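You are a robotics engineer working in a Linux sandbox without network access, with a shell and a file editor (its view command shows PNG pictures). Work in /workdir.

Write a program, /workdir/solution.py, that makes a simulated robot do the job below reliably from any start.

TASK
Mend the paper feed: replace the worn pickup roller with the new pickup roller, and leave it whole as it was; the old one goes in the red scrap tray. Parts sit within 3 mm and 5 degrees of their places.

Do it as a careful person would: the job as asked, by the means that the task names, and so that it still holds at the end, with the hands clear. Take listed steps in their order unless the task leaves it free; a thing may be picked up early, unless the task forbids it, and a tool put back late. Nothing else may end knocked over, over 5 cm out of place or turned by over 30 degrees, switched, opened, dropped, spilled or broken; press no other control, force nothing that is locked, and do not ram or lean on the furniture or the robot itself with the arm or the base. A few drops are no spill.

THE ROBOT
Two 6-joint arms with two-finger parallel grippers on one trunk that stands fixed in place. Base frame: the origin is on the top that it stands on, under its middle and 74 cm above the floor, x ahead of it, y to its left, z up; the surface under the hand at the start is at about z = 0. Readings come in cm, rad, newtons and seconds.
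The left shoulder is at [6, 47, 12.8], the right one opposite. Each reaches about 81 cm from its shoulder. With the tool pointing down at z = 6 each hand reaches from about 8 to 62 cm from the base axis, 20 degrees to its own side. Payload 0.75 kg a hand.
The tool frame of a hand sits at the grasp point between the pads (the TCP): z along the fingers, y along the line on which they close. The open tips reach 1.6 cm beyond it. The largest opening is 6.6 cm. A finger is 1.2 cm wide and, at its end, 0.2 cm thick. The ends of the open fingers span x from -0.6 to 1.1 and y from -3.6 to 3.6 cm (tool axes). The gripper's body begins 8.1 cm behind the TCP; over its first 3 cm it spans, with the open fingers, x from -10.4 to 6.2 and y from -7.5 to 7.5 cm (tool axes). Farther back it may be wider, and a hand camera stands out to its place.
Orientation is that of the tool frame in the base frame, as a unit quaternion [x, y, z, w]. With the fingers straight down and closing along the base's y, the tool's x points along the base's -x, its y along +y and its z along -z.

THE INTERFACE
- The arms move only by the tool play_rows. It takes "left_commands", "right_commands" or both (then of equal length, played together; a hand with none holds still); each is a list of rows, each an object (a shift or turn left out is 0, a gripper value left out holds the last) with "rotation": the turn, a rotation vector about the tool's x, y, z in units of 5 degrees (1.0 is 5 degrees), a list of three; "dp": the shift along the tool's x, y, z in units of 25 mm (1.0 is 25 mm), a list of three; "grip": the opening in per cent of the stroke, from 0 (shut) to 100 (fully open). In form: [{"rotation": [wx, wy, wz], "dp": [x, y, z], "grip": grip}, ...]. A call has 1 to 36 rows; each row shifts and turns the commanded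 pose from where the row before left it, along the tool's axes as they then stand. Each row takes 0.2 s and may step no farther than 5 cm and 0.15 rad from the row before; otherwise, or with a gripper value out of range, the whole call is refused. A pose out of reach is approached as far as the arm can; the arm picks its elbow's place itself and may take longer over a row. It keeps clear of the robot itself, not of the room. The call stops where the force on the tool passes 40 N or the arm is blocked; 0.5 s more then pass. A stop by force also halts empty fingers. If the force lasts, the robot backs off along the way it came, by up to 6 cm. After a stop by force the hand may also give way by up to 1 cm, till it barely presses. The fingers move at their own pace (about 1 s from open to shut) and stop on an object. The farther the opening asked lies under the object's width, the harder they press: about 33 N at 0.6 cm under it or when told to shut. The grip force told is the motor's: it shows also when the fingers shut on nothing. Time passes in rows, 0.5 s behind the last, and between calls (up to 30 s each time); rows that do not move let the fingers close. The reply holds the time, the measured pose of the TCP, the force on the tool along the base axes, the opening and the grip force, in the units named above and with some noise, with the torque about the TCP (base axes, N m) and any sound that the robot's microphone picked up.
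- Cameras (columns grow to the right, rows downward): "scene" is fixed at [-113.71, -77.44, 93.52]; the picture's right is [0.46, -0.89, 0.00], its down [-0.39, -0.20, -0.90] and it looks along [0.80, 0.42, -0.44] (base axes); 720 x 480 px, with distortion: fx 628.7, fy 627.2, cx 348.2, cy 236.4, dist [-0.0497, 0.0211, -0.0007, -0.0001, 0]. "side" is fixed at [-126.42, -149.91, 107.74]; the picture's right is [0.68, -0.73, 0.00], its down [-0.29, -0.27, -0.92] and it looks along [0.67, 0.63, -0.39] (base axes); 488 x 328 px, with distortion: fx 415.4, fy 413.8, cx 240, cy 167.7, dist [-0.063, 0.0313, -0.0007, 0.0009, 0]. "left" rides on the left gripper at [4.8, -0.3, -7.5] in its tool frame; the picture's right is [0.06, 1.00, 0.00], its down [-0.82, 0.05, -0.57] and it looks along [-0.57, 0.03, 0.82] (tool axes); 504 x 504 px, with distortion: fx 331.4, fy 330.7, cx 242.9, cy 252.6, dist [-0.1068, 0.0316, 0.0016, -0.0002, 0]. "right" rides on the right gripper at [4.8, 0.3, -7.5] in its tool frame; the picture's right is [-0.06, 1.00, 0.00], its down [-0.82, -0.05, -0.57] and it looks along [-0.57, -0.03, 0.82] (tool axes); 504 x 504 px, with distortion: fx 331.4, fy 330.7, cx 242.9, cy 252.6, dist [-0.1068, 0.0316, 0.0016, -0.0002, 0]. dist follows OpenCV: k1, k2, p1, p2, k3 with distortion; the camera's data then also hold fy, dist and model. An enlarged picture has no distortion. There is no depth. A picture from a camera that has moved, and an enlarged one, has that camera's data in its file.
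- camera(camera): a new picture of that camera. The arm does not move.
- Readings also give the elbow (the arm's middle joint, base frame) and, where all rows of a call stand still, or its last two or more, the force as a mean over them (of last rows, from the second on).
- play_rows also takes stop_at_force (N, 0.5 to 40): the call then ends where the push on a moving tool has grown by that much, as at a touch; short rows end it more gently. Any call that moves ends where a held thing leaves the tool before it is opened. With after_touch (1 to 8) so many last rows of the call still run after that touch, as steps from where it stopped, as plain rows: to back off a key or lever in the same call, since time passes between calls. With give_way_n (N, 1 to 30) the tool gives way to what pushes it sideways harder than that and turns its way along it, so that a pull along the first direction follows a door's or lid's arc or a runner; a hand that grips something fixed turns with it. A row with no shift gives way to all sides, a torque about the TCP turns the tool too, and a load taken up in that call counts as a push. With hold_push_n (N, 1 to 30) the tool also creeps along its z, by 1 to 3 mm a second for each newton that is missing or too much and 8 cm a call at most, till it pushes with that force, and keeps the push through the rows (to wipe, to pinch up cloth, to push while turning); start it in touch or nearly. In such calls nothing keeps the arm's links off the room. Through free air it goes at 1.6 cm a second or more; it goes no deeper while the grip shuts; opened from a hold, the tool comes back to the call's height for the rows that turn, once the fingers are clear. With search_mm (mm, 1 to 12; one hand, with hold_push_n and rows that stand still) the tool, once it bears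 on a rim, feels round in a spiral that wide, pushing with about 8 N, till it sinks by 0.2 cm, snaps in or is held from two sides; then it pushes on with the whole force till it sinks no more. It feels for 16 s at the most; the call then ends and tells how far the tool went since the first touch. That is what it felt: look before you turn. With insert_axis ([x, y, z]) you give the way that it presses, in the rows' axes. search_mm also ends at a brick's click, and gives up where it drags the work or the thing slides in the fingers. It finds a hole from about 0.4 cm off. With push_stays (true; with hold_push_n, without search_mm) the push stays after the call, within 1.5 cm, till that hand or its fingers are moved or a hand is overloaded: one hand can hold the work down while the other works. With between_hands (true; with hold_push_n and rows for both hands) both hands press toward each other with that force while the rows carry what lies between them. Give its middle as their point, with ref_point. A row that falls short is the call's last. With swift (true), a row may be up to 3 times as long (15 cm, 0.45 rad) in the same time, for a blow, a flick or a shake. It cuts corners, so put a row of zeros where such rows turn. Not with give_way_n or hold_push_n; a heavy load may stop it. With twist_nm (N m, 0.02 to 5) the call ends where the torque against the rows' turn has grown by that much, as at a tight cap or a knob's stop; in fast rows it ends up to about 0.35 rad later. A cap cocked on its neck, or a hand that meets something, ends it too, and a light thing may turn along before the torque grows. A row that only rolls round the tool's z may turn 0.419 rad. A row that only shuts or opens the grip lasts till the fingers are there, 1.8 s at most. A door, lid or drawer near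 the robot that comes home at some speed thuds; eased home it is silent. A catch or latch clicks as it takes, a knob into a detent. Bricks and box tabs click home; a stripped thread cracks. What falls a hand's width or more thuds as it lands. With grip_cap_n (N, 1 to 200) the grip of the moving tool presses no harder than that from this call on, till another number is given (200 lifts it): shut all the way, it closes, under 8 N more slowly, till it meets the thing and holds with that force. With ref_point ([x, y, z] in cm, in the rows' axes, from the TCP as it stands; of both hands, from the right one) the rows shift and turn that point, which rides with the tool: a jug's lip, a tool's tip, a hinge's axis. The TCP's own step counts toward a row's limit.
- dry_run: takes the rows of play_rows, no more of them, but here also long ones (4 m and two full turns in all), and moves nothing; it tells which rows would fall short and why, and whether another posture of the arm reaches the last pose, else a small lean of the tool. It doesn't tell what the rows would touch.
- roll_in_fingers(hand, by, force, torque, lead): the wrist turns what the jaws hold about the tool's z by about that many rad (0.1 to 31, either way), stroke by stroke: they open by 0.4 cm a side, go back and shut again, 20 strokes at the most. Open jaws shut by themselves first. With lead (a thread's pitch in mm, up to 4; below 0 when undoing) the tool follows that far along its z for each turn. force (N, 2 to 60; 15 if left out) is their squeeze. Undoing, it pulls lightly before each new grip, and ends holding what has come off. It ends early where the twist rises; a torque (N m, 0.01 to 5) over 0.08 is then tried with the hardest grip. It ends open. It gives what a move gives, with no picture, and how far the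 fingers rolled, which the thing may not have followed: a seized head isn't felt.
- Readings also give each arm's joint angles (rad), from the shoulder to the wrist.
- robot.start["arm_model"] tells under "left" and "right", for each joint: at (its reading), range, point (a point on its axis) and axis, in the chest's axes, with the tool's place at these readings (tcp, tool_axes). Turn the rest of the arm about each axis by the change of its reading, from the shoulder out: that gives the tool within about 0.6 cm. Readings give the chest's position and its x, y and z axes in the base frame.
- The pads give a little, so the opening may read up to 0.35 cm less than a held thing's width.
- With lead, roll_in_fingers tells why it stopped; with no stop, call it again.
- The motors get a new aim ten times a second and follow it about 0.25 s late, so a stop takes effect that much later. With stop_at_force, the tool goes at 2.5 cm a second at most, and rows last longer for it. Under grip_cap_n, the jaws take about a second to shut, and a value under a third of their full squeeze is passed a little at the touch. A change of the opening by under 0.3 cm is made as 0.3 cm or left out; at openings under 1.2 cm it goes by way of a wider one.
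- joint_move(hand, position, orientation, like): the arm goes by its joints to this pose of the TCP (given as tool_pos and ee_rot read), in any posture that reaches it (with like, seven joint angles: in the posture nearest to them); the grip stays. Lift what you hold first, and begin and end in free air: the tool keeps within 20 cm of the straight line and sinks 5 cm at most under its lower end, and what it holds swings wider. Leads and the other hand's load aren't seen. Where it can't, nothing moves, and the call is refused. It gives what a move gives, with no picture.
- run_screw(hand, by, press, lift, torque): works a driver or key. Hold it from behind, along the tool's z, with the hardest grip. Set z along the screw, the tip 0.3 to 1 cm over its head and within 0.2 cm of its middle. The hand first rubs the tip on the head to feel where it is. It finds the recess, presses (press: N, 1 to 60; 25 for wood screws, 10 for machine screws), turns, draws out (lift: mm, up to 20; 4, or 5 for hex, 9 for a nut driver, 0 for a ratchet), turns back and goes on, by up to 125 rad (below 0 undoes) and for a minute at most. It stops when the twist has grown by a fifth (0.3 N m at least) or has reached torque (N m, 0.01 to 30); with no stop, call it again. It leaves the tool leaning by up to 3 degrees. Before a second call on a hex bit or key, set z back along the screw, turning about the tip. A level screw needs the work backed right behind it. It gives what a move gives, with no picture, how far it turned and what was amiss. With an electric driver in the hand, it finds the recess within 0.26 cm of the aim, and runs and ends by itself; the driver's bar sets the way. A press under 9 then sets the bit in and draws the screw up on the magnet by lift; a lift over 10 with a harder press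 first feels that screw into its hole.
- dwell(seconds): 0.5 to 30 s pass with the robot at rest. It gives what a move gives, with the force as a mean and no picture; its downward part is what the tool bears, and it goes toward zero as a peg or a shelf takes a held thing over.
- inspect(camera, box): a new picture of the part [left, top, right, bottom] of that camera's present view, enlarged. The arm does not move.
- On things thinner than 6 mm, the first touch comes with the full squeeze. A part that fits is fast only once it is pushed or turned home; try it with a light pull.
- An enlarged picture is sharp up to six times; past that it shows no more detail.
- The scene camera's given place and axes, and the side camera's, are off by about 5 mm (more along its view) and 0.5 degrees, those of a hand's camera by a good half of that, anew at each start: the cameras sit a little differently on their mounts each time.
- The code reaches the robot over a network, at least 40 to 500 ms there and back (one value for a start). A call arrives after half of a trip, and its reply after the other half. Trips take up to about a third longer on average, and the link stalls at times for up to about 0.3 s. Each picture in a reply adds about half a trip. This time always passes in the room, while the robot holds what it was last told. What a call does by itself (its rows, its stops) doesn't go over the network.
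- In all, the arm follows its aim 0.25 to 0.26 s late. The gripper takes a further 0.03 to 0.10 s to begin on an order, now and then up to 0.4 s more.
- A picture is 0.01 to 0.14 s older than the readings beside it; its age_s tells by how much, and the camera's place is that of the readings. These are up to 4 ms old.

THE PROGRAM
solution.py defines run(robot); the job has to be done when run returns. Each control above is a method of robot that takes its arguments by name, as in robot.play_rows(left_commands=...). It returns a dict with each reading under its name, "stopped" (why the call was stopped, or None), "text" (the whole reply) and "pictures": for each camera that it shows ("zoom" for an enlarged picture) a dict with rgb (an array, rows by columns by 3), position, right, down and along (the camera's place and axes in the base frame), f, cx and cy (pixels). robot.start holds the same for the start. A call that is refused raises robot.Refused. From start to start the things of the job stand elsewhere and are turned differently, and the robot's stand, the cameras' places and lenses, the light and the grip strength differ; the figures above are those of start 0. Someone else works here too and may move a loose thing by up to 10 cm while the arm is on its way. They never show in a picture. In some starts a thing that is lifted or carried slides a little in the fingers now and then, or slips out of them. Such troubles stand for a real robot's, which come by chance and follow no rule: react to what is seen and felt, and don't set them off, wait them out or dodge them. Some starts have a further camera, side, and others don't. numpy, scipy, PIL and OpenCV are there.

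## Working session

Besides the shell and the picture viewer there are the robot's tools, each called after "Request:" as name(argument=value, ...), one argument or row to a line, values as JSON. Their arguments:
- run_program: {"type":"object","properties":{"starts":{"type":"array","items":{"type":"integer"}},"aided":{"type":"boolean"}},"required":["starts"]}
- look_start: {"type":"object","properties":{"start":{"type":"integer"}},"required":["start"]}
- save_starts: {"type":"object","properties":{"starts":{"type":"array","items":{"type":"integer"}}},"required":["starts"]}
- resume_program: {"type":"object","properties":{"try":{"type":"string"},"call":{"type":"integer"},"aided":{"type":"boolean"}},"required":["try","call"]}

Start 0 reads:
time: 0.0
left_tool_pos: [28.6, 3.61, 24.58]
left_ee_rot: [0.003, 1.0, 0.008, -0.003]
left_force: [0.6, 0.1, -0.3]
left_ft_torque: [-0.01, -0.02, 0.04]
left_grip_width: 6.6
left_grip_force: 0.0
left_joint angles: [1.091, 0.552, 0.0, 0.703, 0.0, 1.906, 1.084]
left_elbow: [15.59, 28.6, 35.18]
right_tool_pos: [32.2, -26.54, 24.8]
right_ee_rot: [-0.002, 1.0, -0.004, -0.005]
right_force: [0.4, 0.5, 0.2]
right_ft_torque: [-0.02, 0.0, 0.04]
right_grip_width: 6.6
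right_grip_force: 0.0
right_joint angles: [0.661, -0.08, 0.0, 1.597, 0.002, 1.637, 0.658]
right_elbow: [8.79, -44.8, 43.21]
chest position: [-0.01, -0.01, 12.81]
chest axes: [[1.0, 0.0, 0.0], [0.0, 1.0, 0.0], [0.0, 0.0, 1.0]]
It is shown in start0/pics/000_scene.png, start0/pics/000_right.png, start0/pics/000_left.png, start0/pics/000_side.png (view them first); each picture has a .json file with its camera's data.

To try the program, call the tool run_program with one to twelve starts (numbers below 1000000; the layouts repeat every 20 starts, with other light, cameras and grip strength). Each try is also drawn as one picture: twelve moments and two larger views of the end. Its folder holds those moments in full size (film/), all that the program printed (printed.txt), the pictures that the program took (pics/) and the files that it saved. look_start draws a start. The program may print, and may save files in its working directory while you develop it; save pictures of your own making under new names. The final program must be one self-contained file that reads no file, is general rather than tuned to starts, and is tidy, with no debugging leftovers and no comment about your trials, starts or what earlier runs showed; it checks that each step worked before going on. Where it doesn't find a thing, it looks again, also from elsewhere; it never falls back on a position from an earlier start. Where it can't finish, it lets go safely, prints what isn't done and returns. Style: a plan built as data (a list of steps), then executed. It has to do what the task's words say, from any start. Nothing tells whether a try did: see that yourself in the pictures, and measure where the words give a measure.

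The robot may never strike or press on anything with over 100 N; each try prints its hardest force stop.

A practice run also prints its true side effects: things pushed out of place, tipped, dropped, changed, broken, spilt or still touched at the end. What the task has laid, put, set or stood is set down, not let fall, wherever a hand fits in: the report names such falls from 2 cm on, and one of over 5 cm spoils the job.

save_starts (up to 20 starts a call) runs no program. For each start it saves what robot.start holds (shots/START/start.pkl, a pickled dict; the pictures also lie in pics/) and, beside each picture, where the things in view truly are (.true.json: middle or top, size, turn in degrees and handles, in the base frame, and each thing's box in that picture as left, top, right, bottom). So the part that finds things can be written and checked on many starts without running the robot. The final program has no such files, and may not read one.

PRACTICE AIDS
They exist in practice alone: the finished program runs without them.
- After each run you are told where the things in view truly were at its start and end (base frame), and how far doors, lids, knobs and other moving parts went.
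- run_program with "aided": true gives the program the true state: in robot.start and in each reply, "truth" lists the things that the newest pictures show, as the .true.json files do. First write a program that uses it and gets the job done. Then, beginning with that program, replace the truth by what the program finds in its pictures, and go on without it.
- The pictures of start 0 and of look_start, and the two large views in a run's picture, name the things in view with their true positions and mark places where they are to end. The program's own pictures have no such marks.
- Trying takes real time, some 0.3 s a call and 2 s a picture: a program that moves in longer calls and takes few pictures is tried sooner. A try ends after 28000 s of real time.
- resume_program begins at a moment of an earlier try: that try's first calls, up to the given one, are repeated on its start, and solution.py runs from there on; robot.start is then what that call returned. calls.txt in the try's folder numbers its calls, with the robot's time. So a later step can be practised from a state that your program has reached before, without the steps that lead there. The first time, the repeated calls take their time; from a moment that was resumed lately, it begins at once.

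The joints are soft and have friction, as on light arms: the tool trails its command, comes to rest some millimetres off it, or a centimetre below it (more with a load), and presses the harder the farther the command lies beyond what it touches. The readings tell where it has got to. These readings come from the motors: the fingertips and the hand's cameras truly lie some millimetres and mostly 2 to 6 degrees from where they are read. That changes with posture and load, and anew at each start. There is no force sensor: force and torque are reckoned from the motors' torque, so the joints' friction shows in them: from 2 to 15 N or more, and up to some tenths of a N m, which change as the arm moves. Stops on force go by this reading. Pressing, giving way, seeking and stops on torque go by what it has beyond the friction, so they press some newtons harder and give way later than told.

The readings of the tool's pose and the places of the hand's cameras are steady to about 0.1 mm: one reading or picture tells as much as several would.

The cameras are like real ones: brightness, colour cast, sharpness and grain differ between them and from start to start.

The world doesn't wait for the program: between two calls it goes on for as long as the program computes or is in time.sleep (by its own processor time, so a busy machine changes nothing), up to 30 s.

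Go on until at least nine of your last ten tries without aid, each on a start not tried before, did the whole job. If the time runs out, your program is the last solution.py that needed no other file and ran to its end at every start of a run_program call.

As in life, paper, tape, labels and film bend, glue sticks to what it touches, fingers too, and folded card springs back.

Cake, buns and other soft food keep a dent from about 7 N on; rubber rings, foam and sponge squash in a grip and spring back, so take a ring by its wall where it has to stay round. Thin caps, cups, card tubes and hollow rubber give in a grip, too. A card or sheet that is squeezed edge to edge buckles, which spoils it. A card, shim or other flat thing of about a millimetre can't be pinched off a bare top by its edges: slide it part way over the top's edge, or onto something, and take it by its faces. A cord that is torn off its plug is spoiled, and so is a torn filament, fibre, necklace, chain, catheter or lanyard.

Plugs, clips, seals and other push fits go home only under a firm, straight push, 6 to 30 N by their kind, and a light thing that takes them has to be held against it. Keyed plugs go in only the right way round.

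```bash
cd /workdir; ls -laR . | head -50; cat start0/pics/*.json; nproc; free -g; python3 -V
```

```text
.:
total 16
drwxr-xr-x  4 agent agent 4096 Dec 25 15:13 .
drwxr-xr-x 22 root  root  4096 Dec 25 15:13 ..
drwxr-xr-x  2 agent agent 4096 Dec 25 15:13 pics
drwxr-xr-x  3 agent agent 4096 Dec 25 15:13 start0

./pics:
total 8
drwxr-xr-x 2 agent agent 4096 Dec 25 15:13 .
drwxr-xr-x 4 agent agent 4096 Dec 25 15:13 ..

./start0:
total 12
drwxr-xr-x 3 agent agent 4096 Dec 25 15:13 .
drwxr-xr-x 4 agent agent 4096 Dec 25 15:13 ..
drwxr-xr-x 2 agent agent 4096 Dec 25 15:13 pics

./start0/pics:
total 1508
drwxr-xr-x 2 agent agent   4096 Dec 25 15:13 .
drwxr-xr-x 3 agent agent   4096 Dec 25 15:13 ..
-rw-r--r-- 1 agent agent    270 Jan  1  1970 000_left.json
-rw-r--r-- 1 agent agent 359068 Jan  1  1970 000_left.png
-rw-r--r-- 1 agent agent    276 Jan  1  1970 000_right.json
-rw-r--r-- 1 agent agent 388433 Jan  1  1970 000_right.png
-rw-r--r-- 1 agent agent    277 Jan  1  1970 000_scene.json
-rw-r--r-- 1 agent agent 519894 Jan  1  1970 000_scene.png
-rw-r--r-- 1 agent agent    277 Jan  1  1970 000_side.json
-rw-r--r-- 1 agent agent 247954 Jan  1  1970 000_side.png
{"position": [24.0, 3.23, 32.12], "right": [-0.0523, 0.9985, 0.018], "down": [0.8215, 0.0327, 0.5693], "along": [0.5679, 0.0445, -0.822], "f": 331.4, "cx": 242.9, "cy": 252.6, "fy": 330.7, "dist": [-0.1068, 0.0316, 0.0016, -0.0002, 0], "model": "radial", "age_s": 0.031}{"position": [27.52, -26.2, 32.33], "right": [0.0582, 0.9983, -0.0059], "down": [0.8233, -0.0447, 0.5659], "along": [0.5647, -0.0377, -0.8245], "f": 331.4, "cx": 242.9, "cy": 252.6, "fy": 330.7, "dist": [-0.1068, 0.0316, 0.0016, -0.0002, 0], "model": "radial", "age_s": 0.028}{"position": [-113.71, -77.44, 93.52], "right": [0.4627, -0.8865, 0.0], "down": [-0.3861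, -0.2015, -0.9002], "along": [0.798, 0.4165, -0.4355], "f": 628.7, "cx": 348.2, "cy": 236.4, "fy": 627.2, "dist": [-0.0497, 0.0211, -0.0007, -0.0001, 0], "model": "radial", "age_s": 0.105}{"position": [-126.42, -149.91, 107.74], "right": [0.6848, -0.7288, 0.0], "down": [-0.2864, -0.2691, -0.9196], "along": [0.6701, 0.6297, -0.393], "f": 415.4, "cx": 240.0, "cy": 167.7, "fy": 413.8, "dist": [-0.063, 0.0313, -0.0007, 0.0009, 0], "model": "radial", "age_s": 0.092}2
               total        used        free      shared  buff/cache   available
Mem:               3           0           3           0           0           3
Swap:              0           0           0
Python 3.13.15
```

View /workdir/start0/pics/000_scene.png

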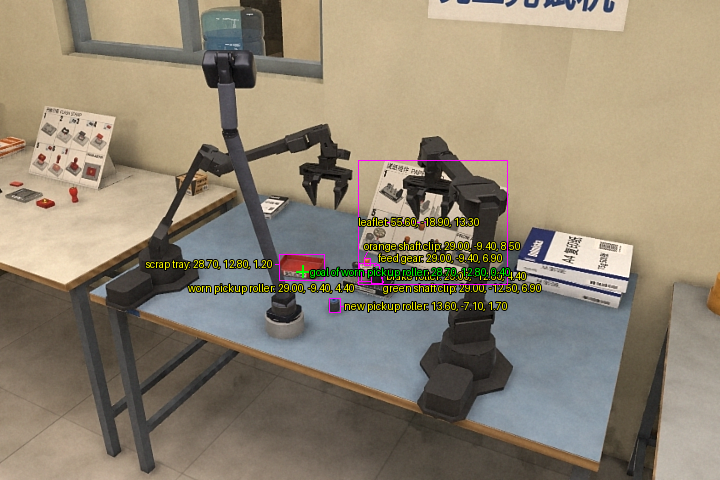

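View /workdir/start0/pics/000_right.png

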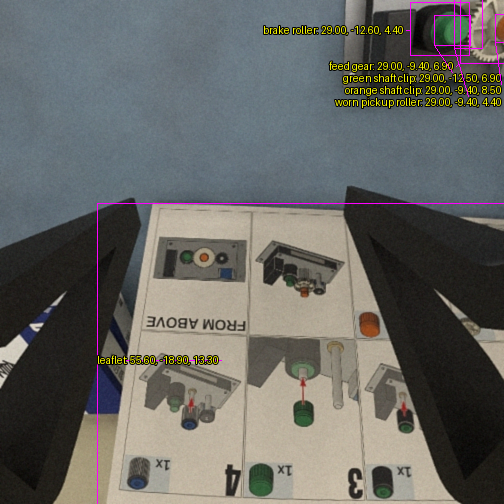

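View /workdir/start0/pics/000_left.png

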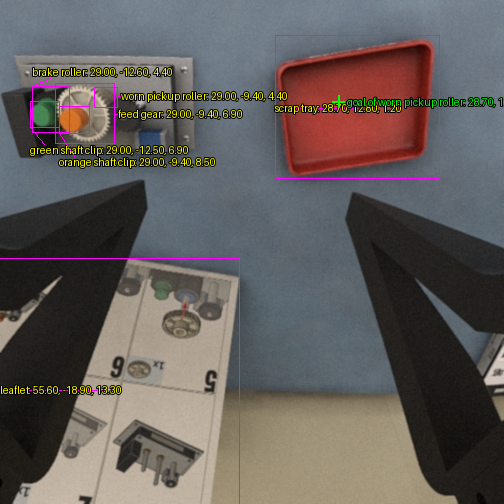

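View /workdir/start0/pics/000_side.png

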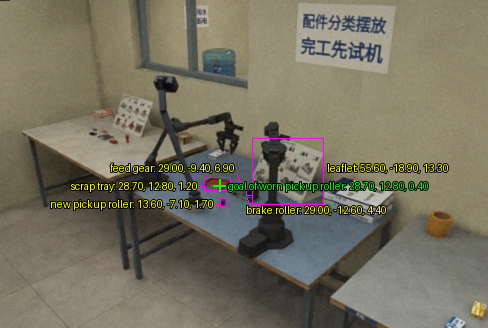

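Request:
save_starts(
  starts=[0,1,2,3,4,5,6,7,8,9,10,11,12,13,14,15,16,17,18,19],
)

```text
shots/0: start.pkl, pics/000_scene.true.json, pics/000_right.true.json, pics/000_left.true.json, pics/000_side.true.json
shots/1: start.pkl, pics/000_scene.true.json, pics/000_right.true.json, pics/000_left.true.json, pics/000_side.true.json
shots/2: start.pkl, pics/000_scene.true.json, pics/000_right.true.json, pics/000_left.true.json, pics/000_side.true.json
shots/3: start.pkl, pics/000_scene.true.json, pics/000_right.true.json, pics/000_left.true.json
shots/4: start.pkl, pics/000_scene.true.json, pics/000_right.true.json, pics/000_left.true.json
shots/5: start.pkl, pics/000_scene.true.json, pics/000_right.true.json, pics/000_left.true.json, pics/000_side.true.json
shots/6: start.pkl, pics/000_scene.true.json, pics/000_right.true.json, pics/000_left.true.json, pics/000_side.true.json
shots/7: start.pkl, pics/000_scene.true.json, pics/000_right.true.json, pics/000_left.true.json, pics/000_side.true.json
shots/8: start.pkl, pics/000_scene.true.json, pics/000_right.true.json, pics/000_left.true.json
shots/9: start.pkl, pics/000_scene.true.json, pics/000_right.true.json, pics/000_left.true.json, pics/000_side.true.json
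shots/10: start.pkl, pics/000_scene.true.json, pics/000_right.true.json, pics/000_left.true.json, pics/000_side.true.json
shots/11: start.pkl, pics/000_scene.true.json, pics/000_right.true.json, pics/000_left.true.json, pics/000_side.true.json
shots/12: start.pkl, pics/000_scene.true.json, pics/000_right.true.json, pics/000_left.true.json, pics/000_side.true.json
shots/13: start.pkl, pics/000_scene.true.json, pics/000_right.true.json, pics/000_left.true.json, pics/000_side.true.json
shots/14: start.pkl, pics/000_scene.true.json, pics/000_right.true.json, pics/000_left.true.json, pics/000_side.true.json
shots/15: start.pkl, pics/000_scene.true.json, pics/000_right.true.json, pics/000_left.true.json, pics/000_side.true.json
shots/16: start.pkl, pics/000_scene.true.json, pics/000_right.true.json, pics/000_left.true.json, pics/000_side.true.json
shots/17: start.pkl, pics/000_scene.true.json, pics/000_right.true.json, pics/000_left.true.json
shots/18: start.pkl, pics/000_scene.true.json, pics/000_right.true.json, pics/000_left.true.json, pics/000_side.true.json
shots/19: start.pkl, pics/000_scene.true.json, pics/000_right.true.json, pics/000_left.true.json
```

```bash
cd /workdir; ls -R shots/0; cat shots/0/pics/000_scene.true.json; echo; cat shots/0/pics/000_left.true.json; echo; python3 -c "
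import pickle
d=pickle.load(open('shots/0/start.pkl','rb'))
for k,v in d.items():
    if k=='pictures':
        for c,p in v.items(): print(c,{a:(b if a!='rgb' else b.shape) for a,b in p.items()})
    else: print(k,':',v)
"; pip list 2>/dev/null
```

```text
shots/0:
pics
start.pkl

shots/0/pics:
000_left.json
000_left.png
000_left.true.json
000_right.json
000_right.png
000_right.true.json
000_scene.json
000_scene.png
000_scene.true.json
000_side.json
000_side.png
000_side.true.json
{"time_s": 0.0, "things": [{"name": "brake roller", "centre": [29.0, -12.6, 4.4], "size": [3.0, 3.0, 3.4], "yaw": -90.0, "tilt": 0, "foot_top_z": [2.7, 6.1], "box": [371, 270, 382, 283]}, {"name": "new pickup roller", "centre": [13.6, -7.1, 1.7], "size": [2.9, 2.9, 3.4], "yaw": 142.0, "tilt": 0, "foot_top_z": [0.0, 3.4], "box": [329, 298, 340, 312]}, {"name": "feed gear", "centre": [29.0, -9.4, 6.9], "size": [3.9, 3.9, 1.6], "yaw": -90.0, "tilt": 0, "foot_top_z": [6.1, 7.7], "box": [359, 263, 374, 272]}, {"name": "green shaft clip", "centre": [29.0, -12.5, 6.9], "size": [1.6, 1.6, 1.4], "yaw": -90.0, "tilt": 0, "foot_top_z": [6.2, 7.6], "box": [374, 265, 379, 272]}, {"name": "orange shaft clip", "centre": [29.0, -9.4, 8.5], "size": [1.6, 1.6, 1.4], "yaw": -90.0, "tilt": 0, "foot_top_z": [7.8, 9.2], "box": [364, 258, 370, 265]}, {"name": "worn pickup roller", "centre": [29.0, -9.4, 4.4], "size": [3.0, 3.0, 3.4], "yaw": -90.0, "tilt": 0, "foot_top_z": [2.7, 6.1], "box": [361, 270, 371, 281]}, {"name": "red scrap tray", "top": [28.7, 12.8, 0.4], "size": [12.0, 9.0], "yaw": -77.0}, {"name": "scrap tray", "centre": [28.7, 12.8, 1.2], "size": [13.0, 10.0, 2.4], "yaw": -77.0, "tilt": 0, "foot_top_z": [0.0, 2.4], "box": [279, 254, 324, 280]}, {"name": "leaflet", "centre": [55.6, -18.9, 13.3], "size":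 [42.0, 19.3, 26.5], "yaw": -98.0, "tilt": 0, "foot_top_z": [0.0, 26.5], "box": [358, 160, 507, 284]}]}
{"time_s": 0.0, "things": [{"name": "brake roller", "centre": [29.0, -12.6, 4.4], "size": [3.0, 3.0, 3.4], "yaw": -90.0, "tilt": 0, "foot_top_z": [2.7, 6.1], "box": [32, 86, 69, 132]}, {"name": "new pickup roller", "centre": [13.6, -7.1, 1.7], "size": [2.9, 2.9, 3.4], "yaw": 142.0, "tilt": 0, "foot_top_z": [0.0, 3.4]}, {"name": "feed gear", "centre": [29.0, -9.4, 6.9], "size": [3.9, 3.9, 1.6], "yaw": -90.0, "tilt": 0, "foot_top_z": [6.1, 7.7], "box": [55, 83, 114, 143]}, {"name": "green shaft clip", "centre": [29.0, -12.5, 6.9], "size": [1.6, 1.6, 1.4], "yaw": -90.0, "tilt": 0, "foot_top_z": [6.2, 7.6], "box": [30, 101, 59, 127]}, {"name": "orange shaft clip", "centre": [29.0, -9.4, 8.5], "size": [1.6, 1.6, 1.4], "yaw": -90.0, "tilt": 0, "foot_top_z": [7.8, 9.2], "box": [59, 106, 89, 133]}, {"name": "worn pickup roller", "centre": [29.0, -9.4, 4.4], "size": [3.0, 3.0, 3.4], "yaw": -90.0, "tilt": 0, "foot_top_z": [2.7, 6.1], "box": [94, 87, 117, 107]}, {"name": "red scrap tray", "top": [28.7, 12.8, 0.4], "size": [12.0, 9.0], "yaw": -77.0}, {"name": "scrap tray", "centre": [28.7, 12.8, 1.2], "size": [13.0, 10.0, 2.4], "yaw": -77.0, "tilt": 0, "foot_top_z": [0.0, 2.4], "box": [275, 35, 439, 178]}, {"name": "leaflet", "centre": [55.6, -18.9, 13.3], "size": [42.0, 19.3, 26.5], "yaw": -98.0, "tilt": 0, "foot_top_z": [0.0, 26.5], "box": [-29, 258, 239, 525]}]}
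stopped : None
text : time: 0.0
left_tool_pos: [28.6, 3.61, 24.58]
left_ee_rot: [0.003, 1.0, 0.008, -0.003]
left_force: [0.6, 0.1, -0.3]
left_ft_torque: [-0.01, -0.02, 0.04]
left_grip_width: 6.6
left_grip_force: 0.0
left_joint angles: [1.091, 0.552, 0.0, 0.703, 0.0, 1.906, 1.084]
left_elbow: [15.59, 28.6, 35.18]
right_tool_pos: [32.2, -26.54, 24.8]
right_ee_rot: [-0.002, 1.0, -0.004, -0.005]
right_force: [0.4, 0.5, 0.2]
right_ft_torque: [-0.02, 0.0, 0.04]
right_grip_width: 6.6
right_grip_force: 0.0
right_joint angles: [0.661, -0.08, 0.0, 1.597, 0.002, 1.637, 0.658]
right_elbow: [8.79, -44.8, 43.21]
chest position: [-0.01, -0.01, 12.81]
chest axes: [[1.0, 0.0, 0.0], [0.0, 1.0, 0.0], [0.0, 0.0, 1.0]]
time : 0.0
left_tool_pos : [28.6, 3.61, 24.58]
left_ee_rot : [0.003, 1.0, 0.008, -0.003]
left_force : [0.6, 0.1, -0.3]
left_ft_torque : [-0.01, -0.02, 0.04]
left_grip_width : 6.6
left_grip_force : 0.0
left_joint angles : [1.091, 0.552, 0.0, 0.703, 0.0, 1.906, 1.084]
left_elbow : [15.59, 28.6, 35.18]
right_tool_pos : [32.2, -26.54, 24.8]
right_ee_rot : [-0.002, 1.0, -0.004, -0.005]
right_force : [0.4, 0.5, 0.2]
right_ft_torque : [-0.02, 0.0, 0.04]
right_grip_width : 6.6
right_grip_force : 0.0
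right_joint angles : [0.661, -0.08, 0.0, 1.597, 0.002, 1.637, 0.658]
right_elbow : [8.79, -44.8, 43.21]
chest position : [-0.01, -0.01, 12.81]
chest axes : [[1.0, 0.0, 0.0], [0.0, 1.0, 0.0], [0.0, 0.0, 1.0]]
scene {'position': array([-113.71,  -77.44,   93.52]), 'right': array([ 0.4627, -0.8865,  0.    ]), 'down': array([-0.3861, -0.2015, -0.9002]), 'along': array([ 0.798 ,  0.4165, -0.4355]), 'f': 628.7, 'cx': 348.2, 'cy': 236.4, 'fy': 627.2, 'dist': array([-0.0497,  0.0211, -0.0007, -0.0001,  0.    ]), 'model': 'radial', 'age_s': 0.105, 'rgb': (480, 720, 3)}
right {'position': array([ 27.52, -26.2 ,  32.33]), 'right': array([ 0.0582,  0.9983, -0.0059]), 'down': array([ 0.8233, -0.0447,  0.5659]), 'along': array([ 0.5647, -0.0377, -0.8245]), 'f': 331.4, 'cx': 242.9, 'cy': 252.6, 'fy': 330.7, 'dist': array([-0.1068,  0.0316,  0.0016, -0.0002,  0.    ]), 'model': 'radial', 'age_s': 0.028, 'rgb': (504, 504, 3)}
left {'position': array([24.  ,  3.23, 32.12]), 'right': array([-0.0523,  0.9985,  0.018 ]), 'down': array([0.8215, 0.0327, 0.5693]), 'along': array([ 0.5679,  0.0445, -0.822 ]), 'f': 331.4, 'cx': 242.9, 'cy': 252.6, 'fy': 330.7, 'dist': array([-0.1068,  0.0316,  0.0016, -0.0002,  0.    ]), 'model': 'radial', 'age_s': 0.031, 'rgb': (504, 504, 3)}
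side {'position': array([-126.42, -149.91,  107.74]), 'right': array([ 0.6848, -0.7288,  0.    ]), 'down': array([-0.2864, -0.2691, -0.9196]), 'along': array([ 0.6701,  0.6297, -0.393 ]), 'f': 415.4, 'cx': 240.0, 'cy': 167.7, 'fy': 413.8, 'dist': array([-0.063 ,  0.0313, -0.0007,  0.0009,  0.    ]), 'model': 'radial', 'age_s': 0.092, 'rgb': (328, 488, 3)}
arm_model : {'left': {'at': [1.09031, 0.55135, 0.0, 0.70319, 0.0, 1.90555, 1.08402], 'range': [[-3.05433, 3.05433], [-1.81514, 1.22173], [0.0, 0.0], [0.03491, 3.10669], [-3.05433, 3.05433], [-1.8326, 2.19911], [-3.05433, 3.05433]], 'point': [[6.0, 47.0, -4.8], [6.0, 47.0, 0.0], [6.0, 47.0, 0.0], [15.61, 28.57, 22.44], [24.39, 11.71, 28.66], [28.78, 3.28, 31.77], [28.69, 3.45, 21.3]], 'axis': [[0.0, 0.0, -1.0], [0.8868, 0.4622, 0.0], [0.0, 0.0, 0.0], [0.8868, 0.4622, 0.0], [-0.4392, 0.8428, -0.311], [0.8868, 0.4622, 0.0], [0.0086, -0.0165, 0.9998]], 'slides': [False, False, False, False, False, False, False], 'tcp': [28.62, 3.61, 11.8], 'tool_axes': [[-1.0, 0.0055, 0.0079], [0.0056, 0.9999, 0.0164], [-0.0078, 0.0165, -0.9998]]}, 'right': {'at': [0.66148, -0.07976, 0.0, 1.59715, 0.00227, 1.63747, 0.65747], 'range': [[-3.05433, 3.05433], [-1.81514, 1.22173], [0.0, 0.0], [0.03491, 3.10669], [-3.05433, 3.05433], [-1.8326, 2.19911], [-3.05433, 3.05433]], 'point': [[6.0, -47.0, -4.8], [6.0, -47.0, 0.0], [6.0, -47.0, 0.0], [8.8, -44.82, 30.38], [24.56, -32.55, 31.45], [32.44, -26.42, 31.98], [32.31, -26.49, 21.51]], 'axis': [[0.0, 0.0, 1.0], [-0.6142, 0.7891, 0.0], [0.0, 0.0, 0.0], [-0.6142, 0.7891, 0.0], [0.788, 0.6134, 0.0533], [-0.6143, 0.789, 0.0022], [-0.0119, -0.0064, -0.9999]], 'slides': [False, False, False, False, False, False, False], 'tcp': [32.21, -26.55, 12.01], 'tool_axes': [[-0.9999, -0.0033, 0.0111], [-0.0034, 1.0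, -0.0064], [-0.0111, -0.0064, -0.9999]]}}
```

```bash
cd /workdir; python3 -c "
import json,pickle,glob
for s in range(20):
    d=pickle.load(open(f'shots/{s}/start.pkl','rb'))
    th={}
    for f in glob.glob(f'shots/{s}/pics/*.true.json'):
        for t in json.load(open(f))['things']: th[t['name']]=t
    print('START',s,d['left_tool_pos'],d['right_tool_pos'],d['arm_model']['left']['point'][1],d['arm_model']['right']['point'][1],d['chest position'])
    for n,t in th.items():
        print('   ',n,t.get('centre',t.get('top')),t['size'],t['yaw'],t.get('tilt'),t.get('foot_top_z'))
"; python3 -c "
import cv2, scipy, numpy, PIL; print(cv2.__version__, scipy.__version__, numpy.__version__, PIL.__version__)"; python3 -c "import matplotlib" ; python3 -c "import mujoco"; python3 -c "import sklearn"; python3 -c "import torch"; which gcc g++
```

```text
START 0 [28.6, 3.61, 24.58] [32.2, -26.54, 24.8] [6.0, 47.0, 0.0] [6.0, -47.0, 0.0] [-0.01, -0.01, 12.81]
    brake roller [29.0, -12.6, 4.4] [3.0, 3.0, 3.4] -90.0 0 [2.7, 6.1]
    new pickup roller [13.6, -7.1, 1.7] [2.9, 2.9, 3.4] 142.0 0 [0.0, 3.4]
    feed gear [29.0, -9.4, 6.9] [3.9, 3.9, 1.6] -90.0 0 [6.1, 7.7]
    green shaft clip [29.0, -12.5, 6.9] [1.6, 1.6, 1.4] -90.0 0 [6.2, 7.6]
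    orange shaft clip [29.0, -9.4, 8.5] [1.6, 1.6, 1.4] -90.0 0 [7.8, 9.2]
    worn pickup roller [29.0, -9.4, 4.4] [3.0, 3.0, 3.4] -90.0 0 [2.7, 6.1]
    red scrap tray [28.7, 12.8, 0.4] [12.0, 9.0] -77.0 None None
    scrap tray [28.7, 12.8, 1.2] [13.0, 10.0, 2.4] -77.0 0 [0.0, 2.4]
    leaflet [55.6, -18.9, 13.3] [42.0, 19.3, 26.5] -98.0 0 [0.0, 26.5]
START 1 [30.44, 17.91, 24.74] [28.13, -6.43, 28.39] [6.0, 47.0, 0.0] [6.0, -47.0, 0.0] [0.01, -0.02, 12.8]
    brake roller [34.0, 2.4, 4.4] [3.0, 3.0, 3.4] -90.0 0 [2.7, 6.1]
    new pickup roller [25.2, -2.1, 1.7] [2.9, 2.9, 3.4] 131.0 0 [0.0, 3.4]
    feed gear [34.0, 5.6, 6.9] [3.9, 3.9, 1.6] -90.0 0 [6.1, 7.7]
    green shaft clip [34.0, 2.4, 6.9] [1.6, 1.6, 1.4] -90.0 0 [6.2, 7.6]
    orange shaft clip [34.0, 5.6, 8.5] [1.6, 1.6, 1.4] -90.0 0 [7.8, 9.2]
    worn pickup roller [34.0, 5.6, 4.4] [3.0, 3.0, 3.4] -90.0 0 [2.7, 6.1]
    red scrap tray [30.3, 27.2, 0.4] [12.0, 9.0] -63.0 None None
    scrap tray [30.3, 27.2, 1.2] [13.0, 10.0, 2.4] -63.0 0 [0.0, 2.4]
    leaflet [58.4, 13.3, 13.3] [42.0, 19.3, 26.5] -78.0 0 [0.0, 26.5]
START 2 [34.78, 5.68, 24.59] [27.81, -21.83, 30.24] [6.0, 47.0, 0.0] [6.0, -47.0, 0.0] [0.02, 0.0, 12.82]
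    brake roller [29.0, -12.6, 4.4] [3.0, 3.0, 3.4] -90.0 0 [2.7, 6.1]
    new pickup roller [31.7, -24.4, 1.7] [2.9, 2.9, 3.4] -90.0 0 [0.0, 3.4]
    feed gear [29.0, -9.4, 6.9] [3.9, 3.9, 1.6] -90.0 0 [6.1, 7.7]
    green shaft clip [29.0, -12.6, 6.9] [1.6, 1.6, 1.4] -90.0 0 [6.2, 7.6]
    orange shaft clip [29.0, -9.4, 8.5] [1.6, 1.6, 1.4] -90.0 0 [7.8, 9.2]
    worn pickup roller [29.0, -9.4, 4.4] [3.0, 3.0, 3.4] -90.0 0 [2.7, 6.1]
    red scrap tray [26.8, 7.7, 0.4] [12.0, 9.0] -64.0 None None
    scrap tray [26.8, 7.7, 1.2] [13.0, 10.0, 2.4] -64.0 0 [0.0, 2.4]
    leaflet [57.2, -12.7, 13.3] [42.0, 19.3, 26.5] -76.0 0 [0.0, 26.5]
START 3 [32.64, 13.39, 24.69] [33.15, -12.01, 24.68] [6.0, 47.0, 0.0] [6.0, -47.0, 0.0] [-0.01, -0.0, 12.8]
    brake roller [24.0, -7.6, 4.4] [3.0, 3.0, 3.4] -90.0 0 [2.7, 6.1]
    new pickup roller [24.2, 7.2, 1.7] [2.9, 2.9, 3.4] 108.0 0 [0.0, 3.4]
    feed gear [24.0, -4.4, 6.9] [3.9, 3.9, 1.6] -90.0 0 [6.1, 7.7]
    green shaft clip [24.0, -7.6, 6.9] [1.6, 1.6, 1.4] -90.0 0 [6.2, 7.6]
    orange shaft clip [24.0, -4.4, 8.5] [1.6, 1.6, 1.4] -90.0 0 [7.8, 9.2]
    worn pickup roller [24.0, -4.4, 4.4] [3.0, 3.0, 3.4] -90.0 0 [2.7, 6.1]
    red scrap tray [12.9, 17.5, 0.4] [12.0, 9.0] -123.0 None None
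    leaflet [43.3, 1.7, 13.3] [42.0, 19.3, 26.5] -89.0 0 [0.0, 26.5]
    scrap tray [12.9, 17.5, 1.2] [13.0, 10.0, 2.4] -123.0 0 [0.0, 2.4]
START 4 [34.65, 6.5, 24.58] [31.81, -15.29, 24.76] [6.0, 47.0, 0.0] [6.0, -47.0, 0.0] [-0.01, 0.0, 12.81]
    brake roller [34.0, -7.6, 4.4] [3.0, 3.0, 3.4] -90.0 0 [2.7, 6.1]
    new pickup roller [38.9, -20.3, 1.7] [2.9, 2.9, 3.4] -172.0 0 [0.0, 3.4]
    feed gear [34.0, -4.4, 6.9] [3.9, 3.9, 1.6] -90.0 0 [6.1, 7.7]
    green shaft clip [34.0, -7.6, 6.9] [1.6, 1.6, 1.4] -90.0 0 [6.2, 7.6]
    orange shaft clip [34.0, -4.4, 8.5] [1.6, 1.6, 1.4] -90.0 0 [7.8, 9.2]
    worn pickup roller [34.0, -4.4, 4.4] [3.0, 3.0, 3.4] -90.0 0 [2.7, 6.1]
    red scrap tray [29.7, 14.9, 0.4] [12.0, 9.0] -63.0 None None
    scrap tray [29.7, 14.9, 1.2] [13.0, 10.0, 2.4] -63.0 0 [0.0, 2.4]
    leaflet [60.7, 6.5, 13.3] [42.0, 19.3, 26.5] -77.0 0 [0.0, 26.5]
START 5 [34.86, 5.13, 24.59] [32.26, -34.34, 30.61] [6.0, 47.0, 0.0] [6.0, -47.0, 0.0] [-0.0, 0.01, 12.81]
    brake roller [29.0, -12.6, 4.4] [3.0, 3.0, 3.4] -90.0 0 [2.7, 6.1]
    new pickup roller [29.5, -24.3, 1.7] [2.9, 2.9, 3.4] 106.0 0 [0.0, 3.4]
    feed gear [29.0, -9.4, 6.9] [3.9, 3.9, 1.6] -90.0 0 [6.1, 7.7]
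    green shaft clip [29.0, -12.5, 6.9] [1.6, 1.6, 1.4] -90.0 0 [6.2, 7.6]
    orange shaft clip [29.0, -9.4, 8.5] [1.6, 1.6, 1.4] -90.0 0 [7.8, 9.2]
    worn pickup roller [29.0, -9.4, 4.4] [3.0, 3.0, 3.4] -90.0 0 [2.7, 6.1]
    red scrap tray [27.9, 7.9, 0.4] [12.0, 9.0] -78.0 None None
    scrap tray [27.9, 7.9, 1.2] [13.0, 10.0, 2.4] -78.0 0 [0.0, 2.4]
    leaflet [55.6, -12.9, 13.3] [42.0, 19.3, 26.5] -76.0 0 [0.0, 26.5]
START 6 [32.1, 14.64, 24.65] [31.05, -16.72, 24.74] [6.0, 47.0, 0.0] [6.0, -47.0, 0.0] [0.01, -0.01, 12.81]
    brake roller [29.0, -7.6, 4.4] [3.0, 3.0, 3.4] -90.0 0 [2.7, 6.1]
    new pickup roller [17.7, -9.2, 1.7] [2.9, 2.9, 3.4] 48.0 0 [0.0, 3.4]
    feed gear [29.0, -4.4, 6.9] [3.9, 3.9, 1.6] -90.0 0 [6.1, 7.7]
    green shaft clip [29.0, -7.6, 6.9] [1.6, 1.6, 1.4] -90.0 0 [6.2, 7.6]
    orange shaft clip [29.0, -4.4, 8.5] [1.6, 1.6, 1.4] -90.0 0 [7.8, 9.2]
    worn pickup roller [29.0, -4.4, 4.4] [3.0, 3.0, 3.4] -90.0 0 [2.7, 6.1]
    red scrap tray [26.6, 19.8, 0.4] [12.0, 9.0] -98.0 None None
    scrap tray [26.6, 19.8, 1.2] [13.0, 10.0, 2.4] -98.0 0 [0.0, 2.4]
    leaflet [53.8, -10.1, 13.3] [42.0, 19.3, 26.5] -101.0 0 [0.0, 26.5]
START 7 [34.26, 8.35, 24.6] [34.08, -24.08, 27.03] [6.0, 47.0, 0.0] [6.0, -47.0, 0.0] [0.01, -0.0, 12.8]
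    brake roller [29.0, -7.6, 4.4] [3.0, 3.0, 3.4] -90.0 0 [2.7, 6.1]
    new pickup roller [27.3, -27.5, 1.7] [2.9, 2.9, 3.4] -159.0 0 [0.0, 3.4]
    feed gear [29.0, -4.4, 6.9] [3.9, 3.9, 1.6] -90.0 0 [6.1, 7.7]
    green shaft clip [29.0, -7.6, 6.9] [1.6, 1.6, 1.4] -90.0 0 [6.2, 7.6]
    orange shaft clip [29.0, -4.4, 8.5] [1.6, 1.6, 1.4] -90.0 0 [7.8, 9.2]
    worn pickup roller [29.0, -4.4, 4.4] [3.0, 3.0, 3.4] -90.0 0 [2.7, 6.1]
    red scrap tray [33.7, 14.2, 0.4] [12.0, 9.0] -70.0 None None
    scrap tray [33.7, 14.2, 1.2] [13.0, 10.0, 2.4] -70.0 0 [0.0, 2.4]
    leaflet [56.9, -15.7, 13.3] [42.0, 19.3, 26.5] -91.0 0 [0.0, 26.5]
START 8 [28.78, 1.87, 24.58] [34.7, -23.23, 24.76] [6.0, 47.0, 0.0] [6.0, -47.0, 0.0] [-0.01, 0.02, 12.79]
    brake roller [34.0, -12.6, 4.4] [3.0, 3.0, 3.4] -90.0 0 [2.7, 6.1]
    new pickup roller [30.6, -25.7, 1.7] [2.9, 2.9, 3.4] -30.0 0 [0.0, 3.4]
    feed gear [34.0, -9.4, 6.9] [3.9, 3.9, 1.6] -90.0 0 [6.1, 7.7]
    green shaft clip [34.0, -12.6, 6.9] [1.6, 1.6, 1.4] -90.0 0 [6.2, 7.6]
    orange shaft clip [34.0, -9.4, 8.5] [1.6, 1.6, 1.4] -90.0 0 [7.8, 9.2]
    worn pickup roller [34.0, -9.4, 4.4] [3.0, 3.0, 3.4] -90.0 0 [2.7, 6.1]
    red scrap tray [34.5, 18.1, 0.4] [12.0, 9.0] -90.0 None None
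    scrap tray [34.5, 18.1, 1.2] [13.0, 10.0, 2.4] -90.0 0 [0.0, 2.4]
    leaflet [62.7, -0.4, 13.3] [42.0, 19.3, 26.5] -95.0 0 [0.0, 26.5]
START 9 [39.64, 47.08, 24.24] [39.97, -39.66, 24.8] [6.0, 47.0, 0.0] [6.0, -47.0, 0.0] [-0.01, -0.01, 12.81]
    brake roller [29.0, -17.6, 4.4] [3.0, 3.0, 3.4] -90.0 0 [2.7, 6.1]
    new pickup roller [35.7, -28.7, 1.7] [2.9, 2.9, 3.4] -13.0 0 [0.0, 3.4]
    feed gear [29.0, -14.4, 6.9] [3.9, 3.9, 1.6] -90.0 0 [6.1, 7.7]
    green shaft clip [29.0, -17.5, 6.9] [1.6, 1.6, 1.4] -90.0 0 [6.2, 7.6]
    orange shaft clip [29.0, -14.4, 8.5] [1.6, 1.6, 1.4] -90.0 0 [7.8, 9.2]
    worn pickup roller [29.0, -14.4, 4.4] [3.0, 3.0, 3.4] -90.0 0 [2.7, 6.1]
    red scrap tray [27.6, 13.6, 0.4] [12.0, 9.0] -124.0 None None
    box of gel pens [63.0, 41.0, 1.3] [7.0, 15.5, 2.6] -82.0 0 [0.0, 2.6]
    leaflet [60.8, -12.9, 13.3] [42.0, 19.3, 26.5] -88.0 0 [0.0, 26.5]
    ream of copy paper [61.0, -67.0, 2.5] [21.2, 29.9, 5.0] -2.0 0 [0.0, 5.0]
    scrap tray [27.6, 13.6, 1.2] [13.0, 10.0, 2.4] -124.0 0 [0.0, 2.4]
START 10 [31.21, 16.49, 24.74] [33.43, -11.24, 24.67] [6.0, 47.0, 0.0] [6.0, -47.0, 0.0] [-0.0, -0.01, 12.79]
    brake roller [24.0, -2.6, 4.4] [3.0, 3.0, 3.4] -90.0 0 [2.7, 6.1]
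    new pickup roller [30.9, -2.2, 1.7] [2.9, 2.9, 3.4] 136.0 0 [0.0, 3.4]
    feed gear [24.0, 0.6, 6.9] [3.9, 3.9, 1.6] -90.0 0 [6.1, 7.7]
    green shaft clip [24.0, -2.6, 6.9] [1.6, 1.6, 1.4] -90.0 0 [6.2, 7.6]
    orange shaft clip [24.0, 0.6, 8.5] [1.6, 1.6, 1.4] -90.0 0 [7.8, 9.2]
    worn pickup roller [24.0, 0.6, 4.4] [3.0, 3.0, 3.4] -90.0 0 [2.7, 6.1]
    red scrap tray [13.4, 21.8, 0.4] [12.0, 9.0] -105.0 None None
    leaflet [46.9, 9.5, 13.3] [42.0, 19.3, 26.5] -97.0 0 [0.0, 26.5]
    scrap tray [13.4, 21.8, 1.2] [13.0, 10.0, 2.4] -105.0 0 [0.0, 2.4]
START 11 [39.72, 46.93, 28.48] [33.07, -34.69, 28.94] [6.0, 47.0, 0.0] [6.0, -47.0, 0.0] [0.01, -0.0, 12.8]
    brake roller [19.0, -17.6, 4.4] [3.0, 3.0, 3.4] -90.0 0 [2.7, 6.1]
    new pickup roller [12.2, -31.8, 1.7] [2.9, 2.9, 3.4] -113.0 0 [0.0, 3.4]
    feed gear [19.0, -14.4, 6.9] [3.9, 3.9, 1.6] -90.0 0 [6.1, 7.7]
    green shaft clip [19.0, -17.6, 6.9] [1.6, 1.6, 1.4] -90.0 0 [6.2, 7.6]
    orange shaft clip [19.0, -14.4, 8.5] [1.6, 1.6, 1.4] -90.0 0 [7.8, 9.2]
    worn pickup roller [19.0, -14.4, 4.4] [3.0, 3.0, 3.4] -90.0 0 [2.7, 6.1]
    red scrap tray [18.8, 5.8, 0.4] [12.0, 9.0] -77.0 None None
    box of gel pens [53.0, 41.0, 1.3] [7.0, 15.5, 2.6] -82.0 0 [0.0, 2.6]
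    leaflet [47.8, -6.5, 13.3] [42.0, 19.3, 26.5] -80.0 0 [0.0, 26.5]
    ream of copy paper [50.8, -67.3, 7.5] [21.2, 29.9, 5.0] 2.0 0 [5.0, 10.0]
    box of label rolls [55.0, 80.0, 3.1] [9.0, 9.0, 6.2] -97.0 0 [0.0, 6.2]
START 12 [39.59, 47.04, 24.27] [29.85, -32.87, 24.86] [6.0, 47.0, 0.0] [6.0, -47.0, 0.0] [0.02, -0.0, 12.79]
    brake roller [19.0, -17.6, 4.4] [3.0, 3.0, 3.4] -90.0 0 [2.7, 6.1]
    new pickup roller [27.0, -8.6, 1.7] [2.9, 2.9, 3.4] -77.0 0 [0.0, 3.4]
    feed gear [19.0, -14.4, 6.9] [3.9, 3.9, 1.6] -90.0 0 [6.1, 7.7]
    green shaft clip [19.0, -17.6, 6.9] [1.6, 1.6, 1.4] -90.0 0 [6.2, 7.6]
    orange shaft clip [19.0, -14.4, 8.5] [1.6, 1.6, 1.4] -90.0 0 [7.8, 9.2]
    worn pickup roller [19.0, -14.4, 4.4] [3.0, 3.0, 3.4] -90.0 0 [2.7, 6.1]
    red scrap tray [17.6, 3.3, 0.4] [12.0, 9.0] -68.0 None None
    box of gel pens [53.0, 41.0, 1.3] [7.0, 15.5, 2.6] -82.0 0 [0.0, 2.6]
    leaflet [43.8, -9.6, 13.3] [42.0, 19.3, 26.5] -85.0 0 [0.0, 26.5]
    box of label rolls [55.0, 80.0, 3.1] [9.0, 9.0, 6.2] -97.0 0 [0.0, 6.2]
    ream of copy paper [50.8, -67.3, 7.5] [21.2, 29.9, 5.0] 2.0 0 [5.0, 10.0]
    scrap tray [17.6, 3.3, 1.2] [13.0, 10.0, 2.4] -68.0 0 [0.0, 2.4]
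START 13 [39.53, 47.09, 20.28] [26.0, -32.81, 36.0] [6.0, 47.0, 0.0] [6.0, -47.0, 0.0] [0.01, 0.0, 12.8]
    brake roller [19.0, -17.6, 4.4] [3.0, 3.0, 3.4] -90.0 0 [2.7, 6.1]
    new pickup roller [28.6, -22.9, 1.7] [2.9, 2.9, 3.4] 37.0 0 [0.0, 3.4]
    feed gear [19.0, -14.4, 6.9] [3.9, 3.9, 1.6] -90.0 0 [6.1, 7.7]
    green shaft clip [19.0, -17.6, 6.9] [1.6, 1.6, 1.4] -90.0 0 [6.2, 7.6]
    orange shaft clip [19.0, -14.4, 8.5] [1.6, 1.6, 1.4] -90.0 0 [7.8, 9.2]
    worn pickup roller [19.0, -14.4, 4.4] [3.0, 3.0, 3.4] -90.0 0 [2.7, 6.1]
    red scrap tray [13.8, 7.6, 0.4] [12.0, 9.0] -66.0 None None
    box of gel pens [53.0, 41.0, 1.3] [7.0, 15.5, 2.6] -82.0 0 [0.0, 2.6]
    leaflet [44.1, -16.1, 13.3] [42.0, 19.3, 26.5] -89.0 0 [0.0, 26.5]
    box of label rolls [55.0, 80.0, 3.1] [9.0, 9.0, 6.2] -97.0 0 [0.0, 6.2]
START 14 [27.1, 9.89, 27.81] [30.87, -17.2, 24.8] [6.0, 47.0, 0.0] [6.0, -47.0, 0.0] [-0.01, 0.01, 12.8]
    brake roller [29.0, -2.6, 4.4] [3.0, 3.0, 3.4] -90.0 0 [2.7, 6.1]
    new pickup roller [15.5, -14.4, 1.7] [2.9, 2.9, 3.4] 112.0 0 [0.0, 3.4]
    feed gear [29.0, 0.6, 6.9] [3.9, 3.9, 1.6] -90.0 0 [6.1, 7.7]
    green shaft clip [29.0, -2.6, 6.9] [1.6, 1.6, 1.4] -90.0 0 [6.2, 7.6]
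    orange shaft clip [29.0, 0.6, 8.5] [1.6, 1.6, 1.4] -90.0 0 [7.8, 9.2]
    worn pickup roller [29.0, 0.6, 4.4] [3.0, 3.0, 3.4] -90.0 0 [2.7, 6.1]
    red scrap tray [15.2, 0.2, 0.4] [12.0, 9.0] 113.0 None None
    scrap tray [15.2, 0.2, 1.2] [13.0, 10.0, 2.4] 113.0 0 [0.0, 2.4]
    leaflet [57.7, 14.0, 13.3] [42.0, 19.3, 26.5] -102.0 0 [0.0, 26.5]
START 15 [33.6, 10.74, 24.68] [31.19, -16.53, 29.72] [6.0, 47.0, 0.0] [6.0, -47.0, 0.0] [0.02, 0.01, 12.79]
    brake roller [34.0, -7.6, 4.4] [3.0, 3.0, 3.4] -90.0 0 [2.7, 6.1]
    new pickup roller [26.3, -18.3, 1.7] [2.9, 2.9, 3.4] -35.0 0 [0.0, 3.4]
    feed gear [34.0, -4.4, 6.9] [3.9, 3.9, 1.6] -90.0 0 [6.1, 7.7]
    green shaft clip [34.0, -7.6, 6.9] [1.6, 1.6, 1.4] -90.0 0 [6.2, 7.6]
    orange shaft clip [34.0, -4.4, 8.5] [1.6, 1.6, 1.4] -90.0 0 [7.8, 9.2]
    worn pickup roller [34.0, -4.4, 4.4] [3.0, 3.0, 3.4] -90.0 0 [2.7, 6.1]
    red scrap tray [28.9, 16.6, 0.4] [12.0, 9.0] -72.0 None None
    scrap tray [28.9, 16.6, 1.2] [13.0, 10.0, 2.4] -72.0 0 [0.0, 2.4]
    leaflet [56.9, 5.5, 13.3] [42.0, 19.3, 26.5] -79.0 0 [0.0, 26.5]
START 16 [34.21, 8.37, 24.57] [34.26, -23.87, 24.75] [6.0, 47.0, 0.0] [6.0, -47.0, 0.0] [-0.01, -0.01, 12.8]
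    brake roller [29.0, -7.6, 4.4] [3.0, 3.0, 3.4] -90.0 0 [2.7, 6.1]
    new pickup roller [24.7, -22.4, 1.7] [2.9, 2.9, 3.4] -139.0 0 [0.0, 3.4]
    feed gear [29.0, -4.4, 6.9] [3.9, 3.9, 1.6] -90.0 0 [6.1, 7.7]
    green shaft clip [29.0, -7.6, 6.9] [1.6, 1.6, 1.4] -90.0 0 [6.2, 7.6]
    orange shaft clip [29.0, -4.4, 8.5] [1.6, 1.6, 1.4] -90.0 0 [7.8, 9.2]
    worn pickup roller [29.0, -4.4, 4.4] [3.0, 3.0, 3.4] -90.0 0 [2.7, 6.1]
    red scrap tray [23.8, 17.4, 0.4] [12.0, 9.0] -89.0 None None
    leaflet [55.1, 2.8, 13.3] [42.0, 19.3, 26.5] -92.0 0 [0.0, 26.5]
    scrap tray [23.8, 17.4, 1.2] [13.0, 10.0, 2.4] -89.0 0 [0.0, 2.4]
START 17 [28.73, 2.56, 24.61] [31.08, -27.93, 28.02] [6.0, 47.0, 0.0] [6.0, -47.0, 0.0] [-0.01, -0.0, 12.81]
    brake roller [29.0, -12.6, 4.4] [3.0, 3.0, 3.4] -90.0 0 [2.7, 6.1]
    new pickup roller [17.4, -18.8, 1.7] [2.9, 2.9, 3.4] -111.0 0 [0.0, 3.4]
    feed gear [29.0, -9.4, 6.9] [3.9, 3.9, 1.6] -90.0 0 [6.1, 7.7]
    green shaft clip [29.0, -12.6, 6.9] [1.6, 1.6, 1.4] -90.0 0 [6.2, 7.6]
    orange shaft clip [29.0, -9.4, 8.5] [1.6, 1.6, 1.4] -90.0 0 [7.8, 9.2]
    worn pickup roller [29.0, -9.4, 4.4] [3.0, 3.0, 3.4] -90.0 0 [2.7, 6.1]
    red scrap tray [34.5, 10.9, 0.4] [12.0, 9.0] -79.0 None None
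    scrap tray [34.5, 10.9, 1.2] [13.0, 10.0, 2.4] -79.0 0 [0.0, 2.4]
    leaflet [54.1, -15.9, 13.3] [42.0, 19.3, 26.5] -94.0 0 [0.0, 26.5]
START 18 [31.6, 15.7, 24.7] [34.56, -7.37, 24.6] [6.0, 47.0, 0.0] [6.0, -47.0, 0.0] [0.01, 0.0, 12.83]
    brake roller [34.0, -2.6, 4.4] [3.0, 3.0, 3.4] -90.0 0 [2.7, 6.1]
    new pickup roller [27.8, 5.8, 1.7] [2.9, 2.9, 3.4] 88.0 0 [0.0, 3.4]
    feed gear [34.0, 0.6, 6.9] [3.9, 3.9, 1.6] -90.0 0 [6.1, 7.7]
    green shaft clip [34.0, -2.6, 6.9] [1.6, 1.6, 1.4] -90.0 0 [6.2, 7.6]
    orange shaft clip [34.0, 0.6, 8.5] [1.6, 1.6, 1.4] -90.0 0 [7.8, 9.2]
    worn pickup roller [34.0, 0.6, 4.4] [3.0, 3.0, 3.4] -90.0 0 [2.7, 6.1]
    red scrap tray [33.4, 18.3, 0.4] [12.0, 9.0] -100.0 None None
    scrap tray [33.4, 18.3, 1.2] [13.0, 10.0, 2.4] -100.0 0 [0.0, 2.4]
    leaflet [53.1, -11.9, 13.3] [42.0, 19.3, 26.5] -95.0 0 [0.0, 26.5]
START 19 [33.47, 25.0, 24.76] [34.84, -5.8, 24.53] [6.0, 47.0, 0.0] [6.0, -47.0, 0.0] [-0.0, -0.0, 12.8]
    brake roller [34.0, 2.4, 4.4] [3.0, 3.0, 3.4] -90.0 0 [2.7, 6.1]
    new pickup roller [30.7, -16.2, 1.7] [2.9, 2.9, 3.4] 49.0 0 [0.0, 3.4]
    feed gear [34.0, 5.6, 6.9] [3.9, 3.9, 1.6] -90.0 0 [6.1, 7.7]
    green shaft clip [34.0, 2.4, 6.9] [1.6, 1.6, 1.4] -90.0 0 [6.2, 7.6]
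    orange shaft clip [34.0, 5.6, 8.5] [1.6, 1.6, 1.4] -90.0 0 [7.8, 9.2]
    worn pickup roller [34.0, 5.6, 4.4] [3.0, 3.0, 3.4] -90.0 0 [2.7, 6.1]
    red scrap tray [34.9, 29.9, 0.4] [12.0, 9.0] -123.0 None None
    scrap tray [34.9, 29.9, 1.2] [13.0, 10.0, 2.4] -123.0 0 [0.0, 2.4]
    leaflet [61.3, 6.9, 13.3] [42.0, 19.3, 26.5] -108.0 0 [0.0, 26.5]
4.12.0 1.16.1 2.3.5 12.3.0Traceback (most recent call last):
  File "<string>", line 1, in <module>
    import matplotlib
ModuleNotFoundError: No module named 'matplotlib'
Traceback (most recent call last):
  File "<string>", line 1, in <module>
    import sklearn
ModuleNotFoundError: No module named 'sklearn'
Traceback (most recent call last):
  File "<string>", line 1, in <module>
    import torch
ModuleNotFoundError: No module named 'torch'
which: no gcc in (/usr/local/sbin:/usr/local/bin:/usr/sbin:/usr/bin:/sbin:/bin)
which: no g++ in (/usr/local/sbin:/usr/local/bin:/usr/sbin:/usr/bin:/sbin:/bin)
```

```bash
cd /workdir; mkdir -p v; cat > mont.py <<'EOF'
import sys, cv2, numpy as np
def mont(files, cols, out, scale=1.0, rot=False, label=True):
    ims=[]
    for f in files:
        im=cv2.imread(f) if isinstance(f,str) else f
        if rot: im=im[::-1,::-1].copy()
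        if scale!=1: im=cv2.resize(im,None,fx=scale,fy=scale,interpolation=cv2.INTER_CUBIC if scale>1 else cv2.INTER_AREA)
        if label and isinstance(f,str): cv2.putText(im,'/'.join(f.split('/')[-3:]).replace('pics/','')[-34:],(3,14),0,0.45,(0,255,255),1)
        ims.append(im)
    h=max(i.shape[0] for i in ims); w=max(i.shape[1] for i in ims)
    rows=(len(ims)+cols-1)//cols
    M=np.zeros((rows*h,cols*w,3),np.uint8)
    for k,i in enumerate(ims): M[(k//cols)*h:(k//cols)*h+i.shape[0],(k%cols)*w:(k%cols)*w+i.shape[1]]=i
    cv2.imwrite(out,M)
if __name__=='__main__':
    mont(sys.argv[4:],int(sys.argv[2]),sys.argv[1],float(sys.argv[3]))
EOF
python3 mont.py v/a.png 4 0.8 shots/{1,2,3,4,5,6}/pics/000_{left,right}.png; python3 mont.py v/b.png 2 1 shots/{0,3,10,13}/pics/000_scene.png
```

```text
(no output)
```

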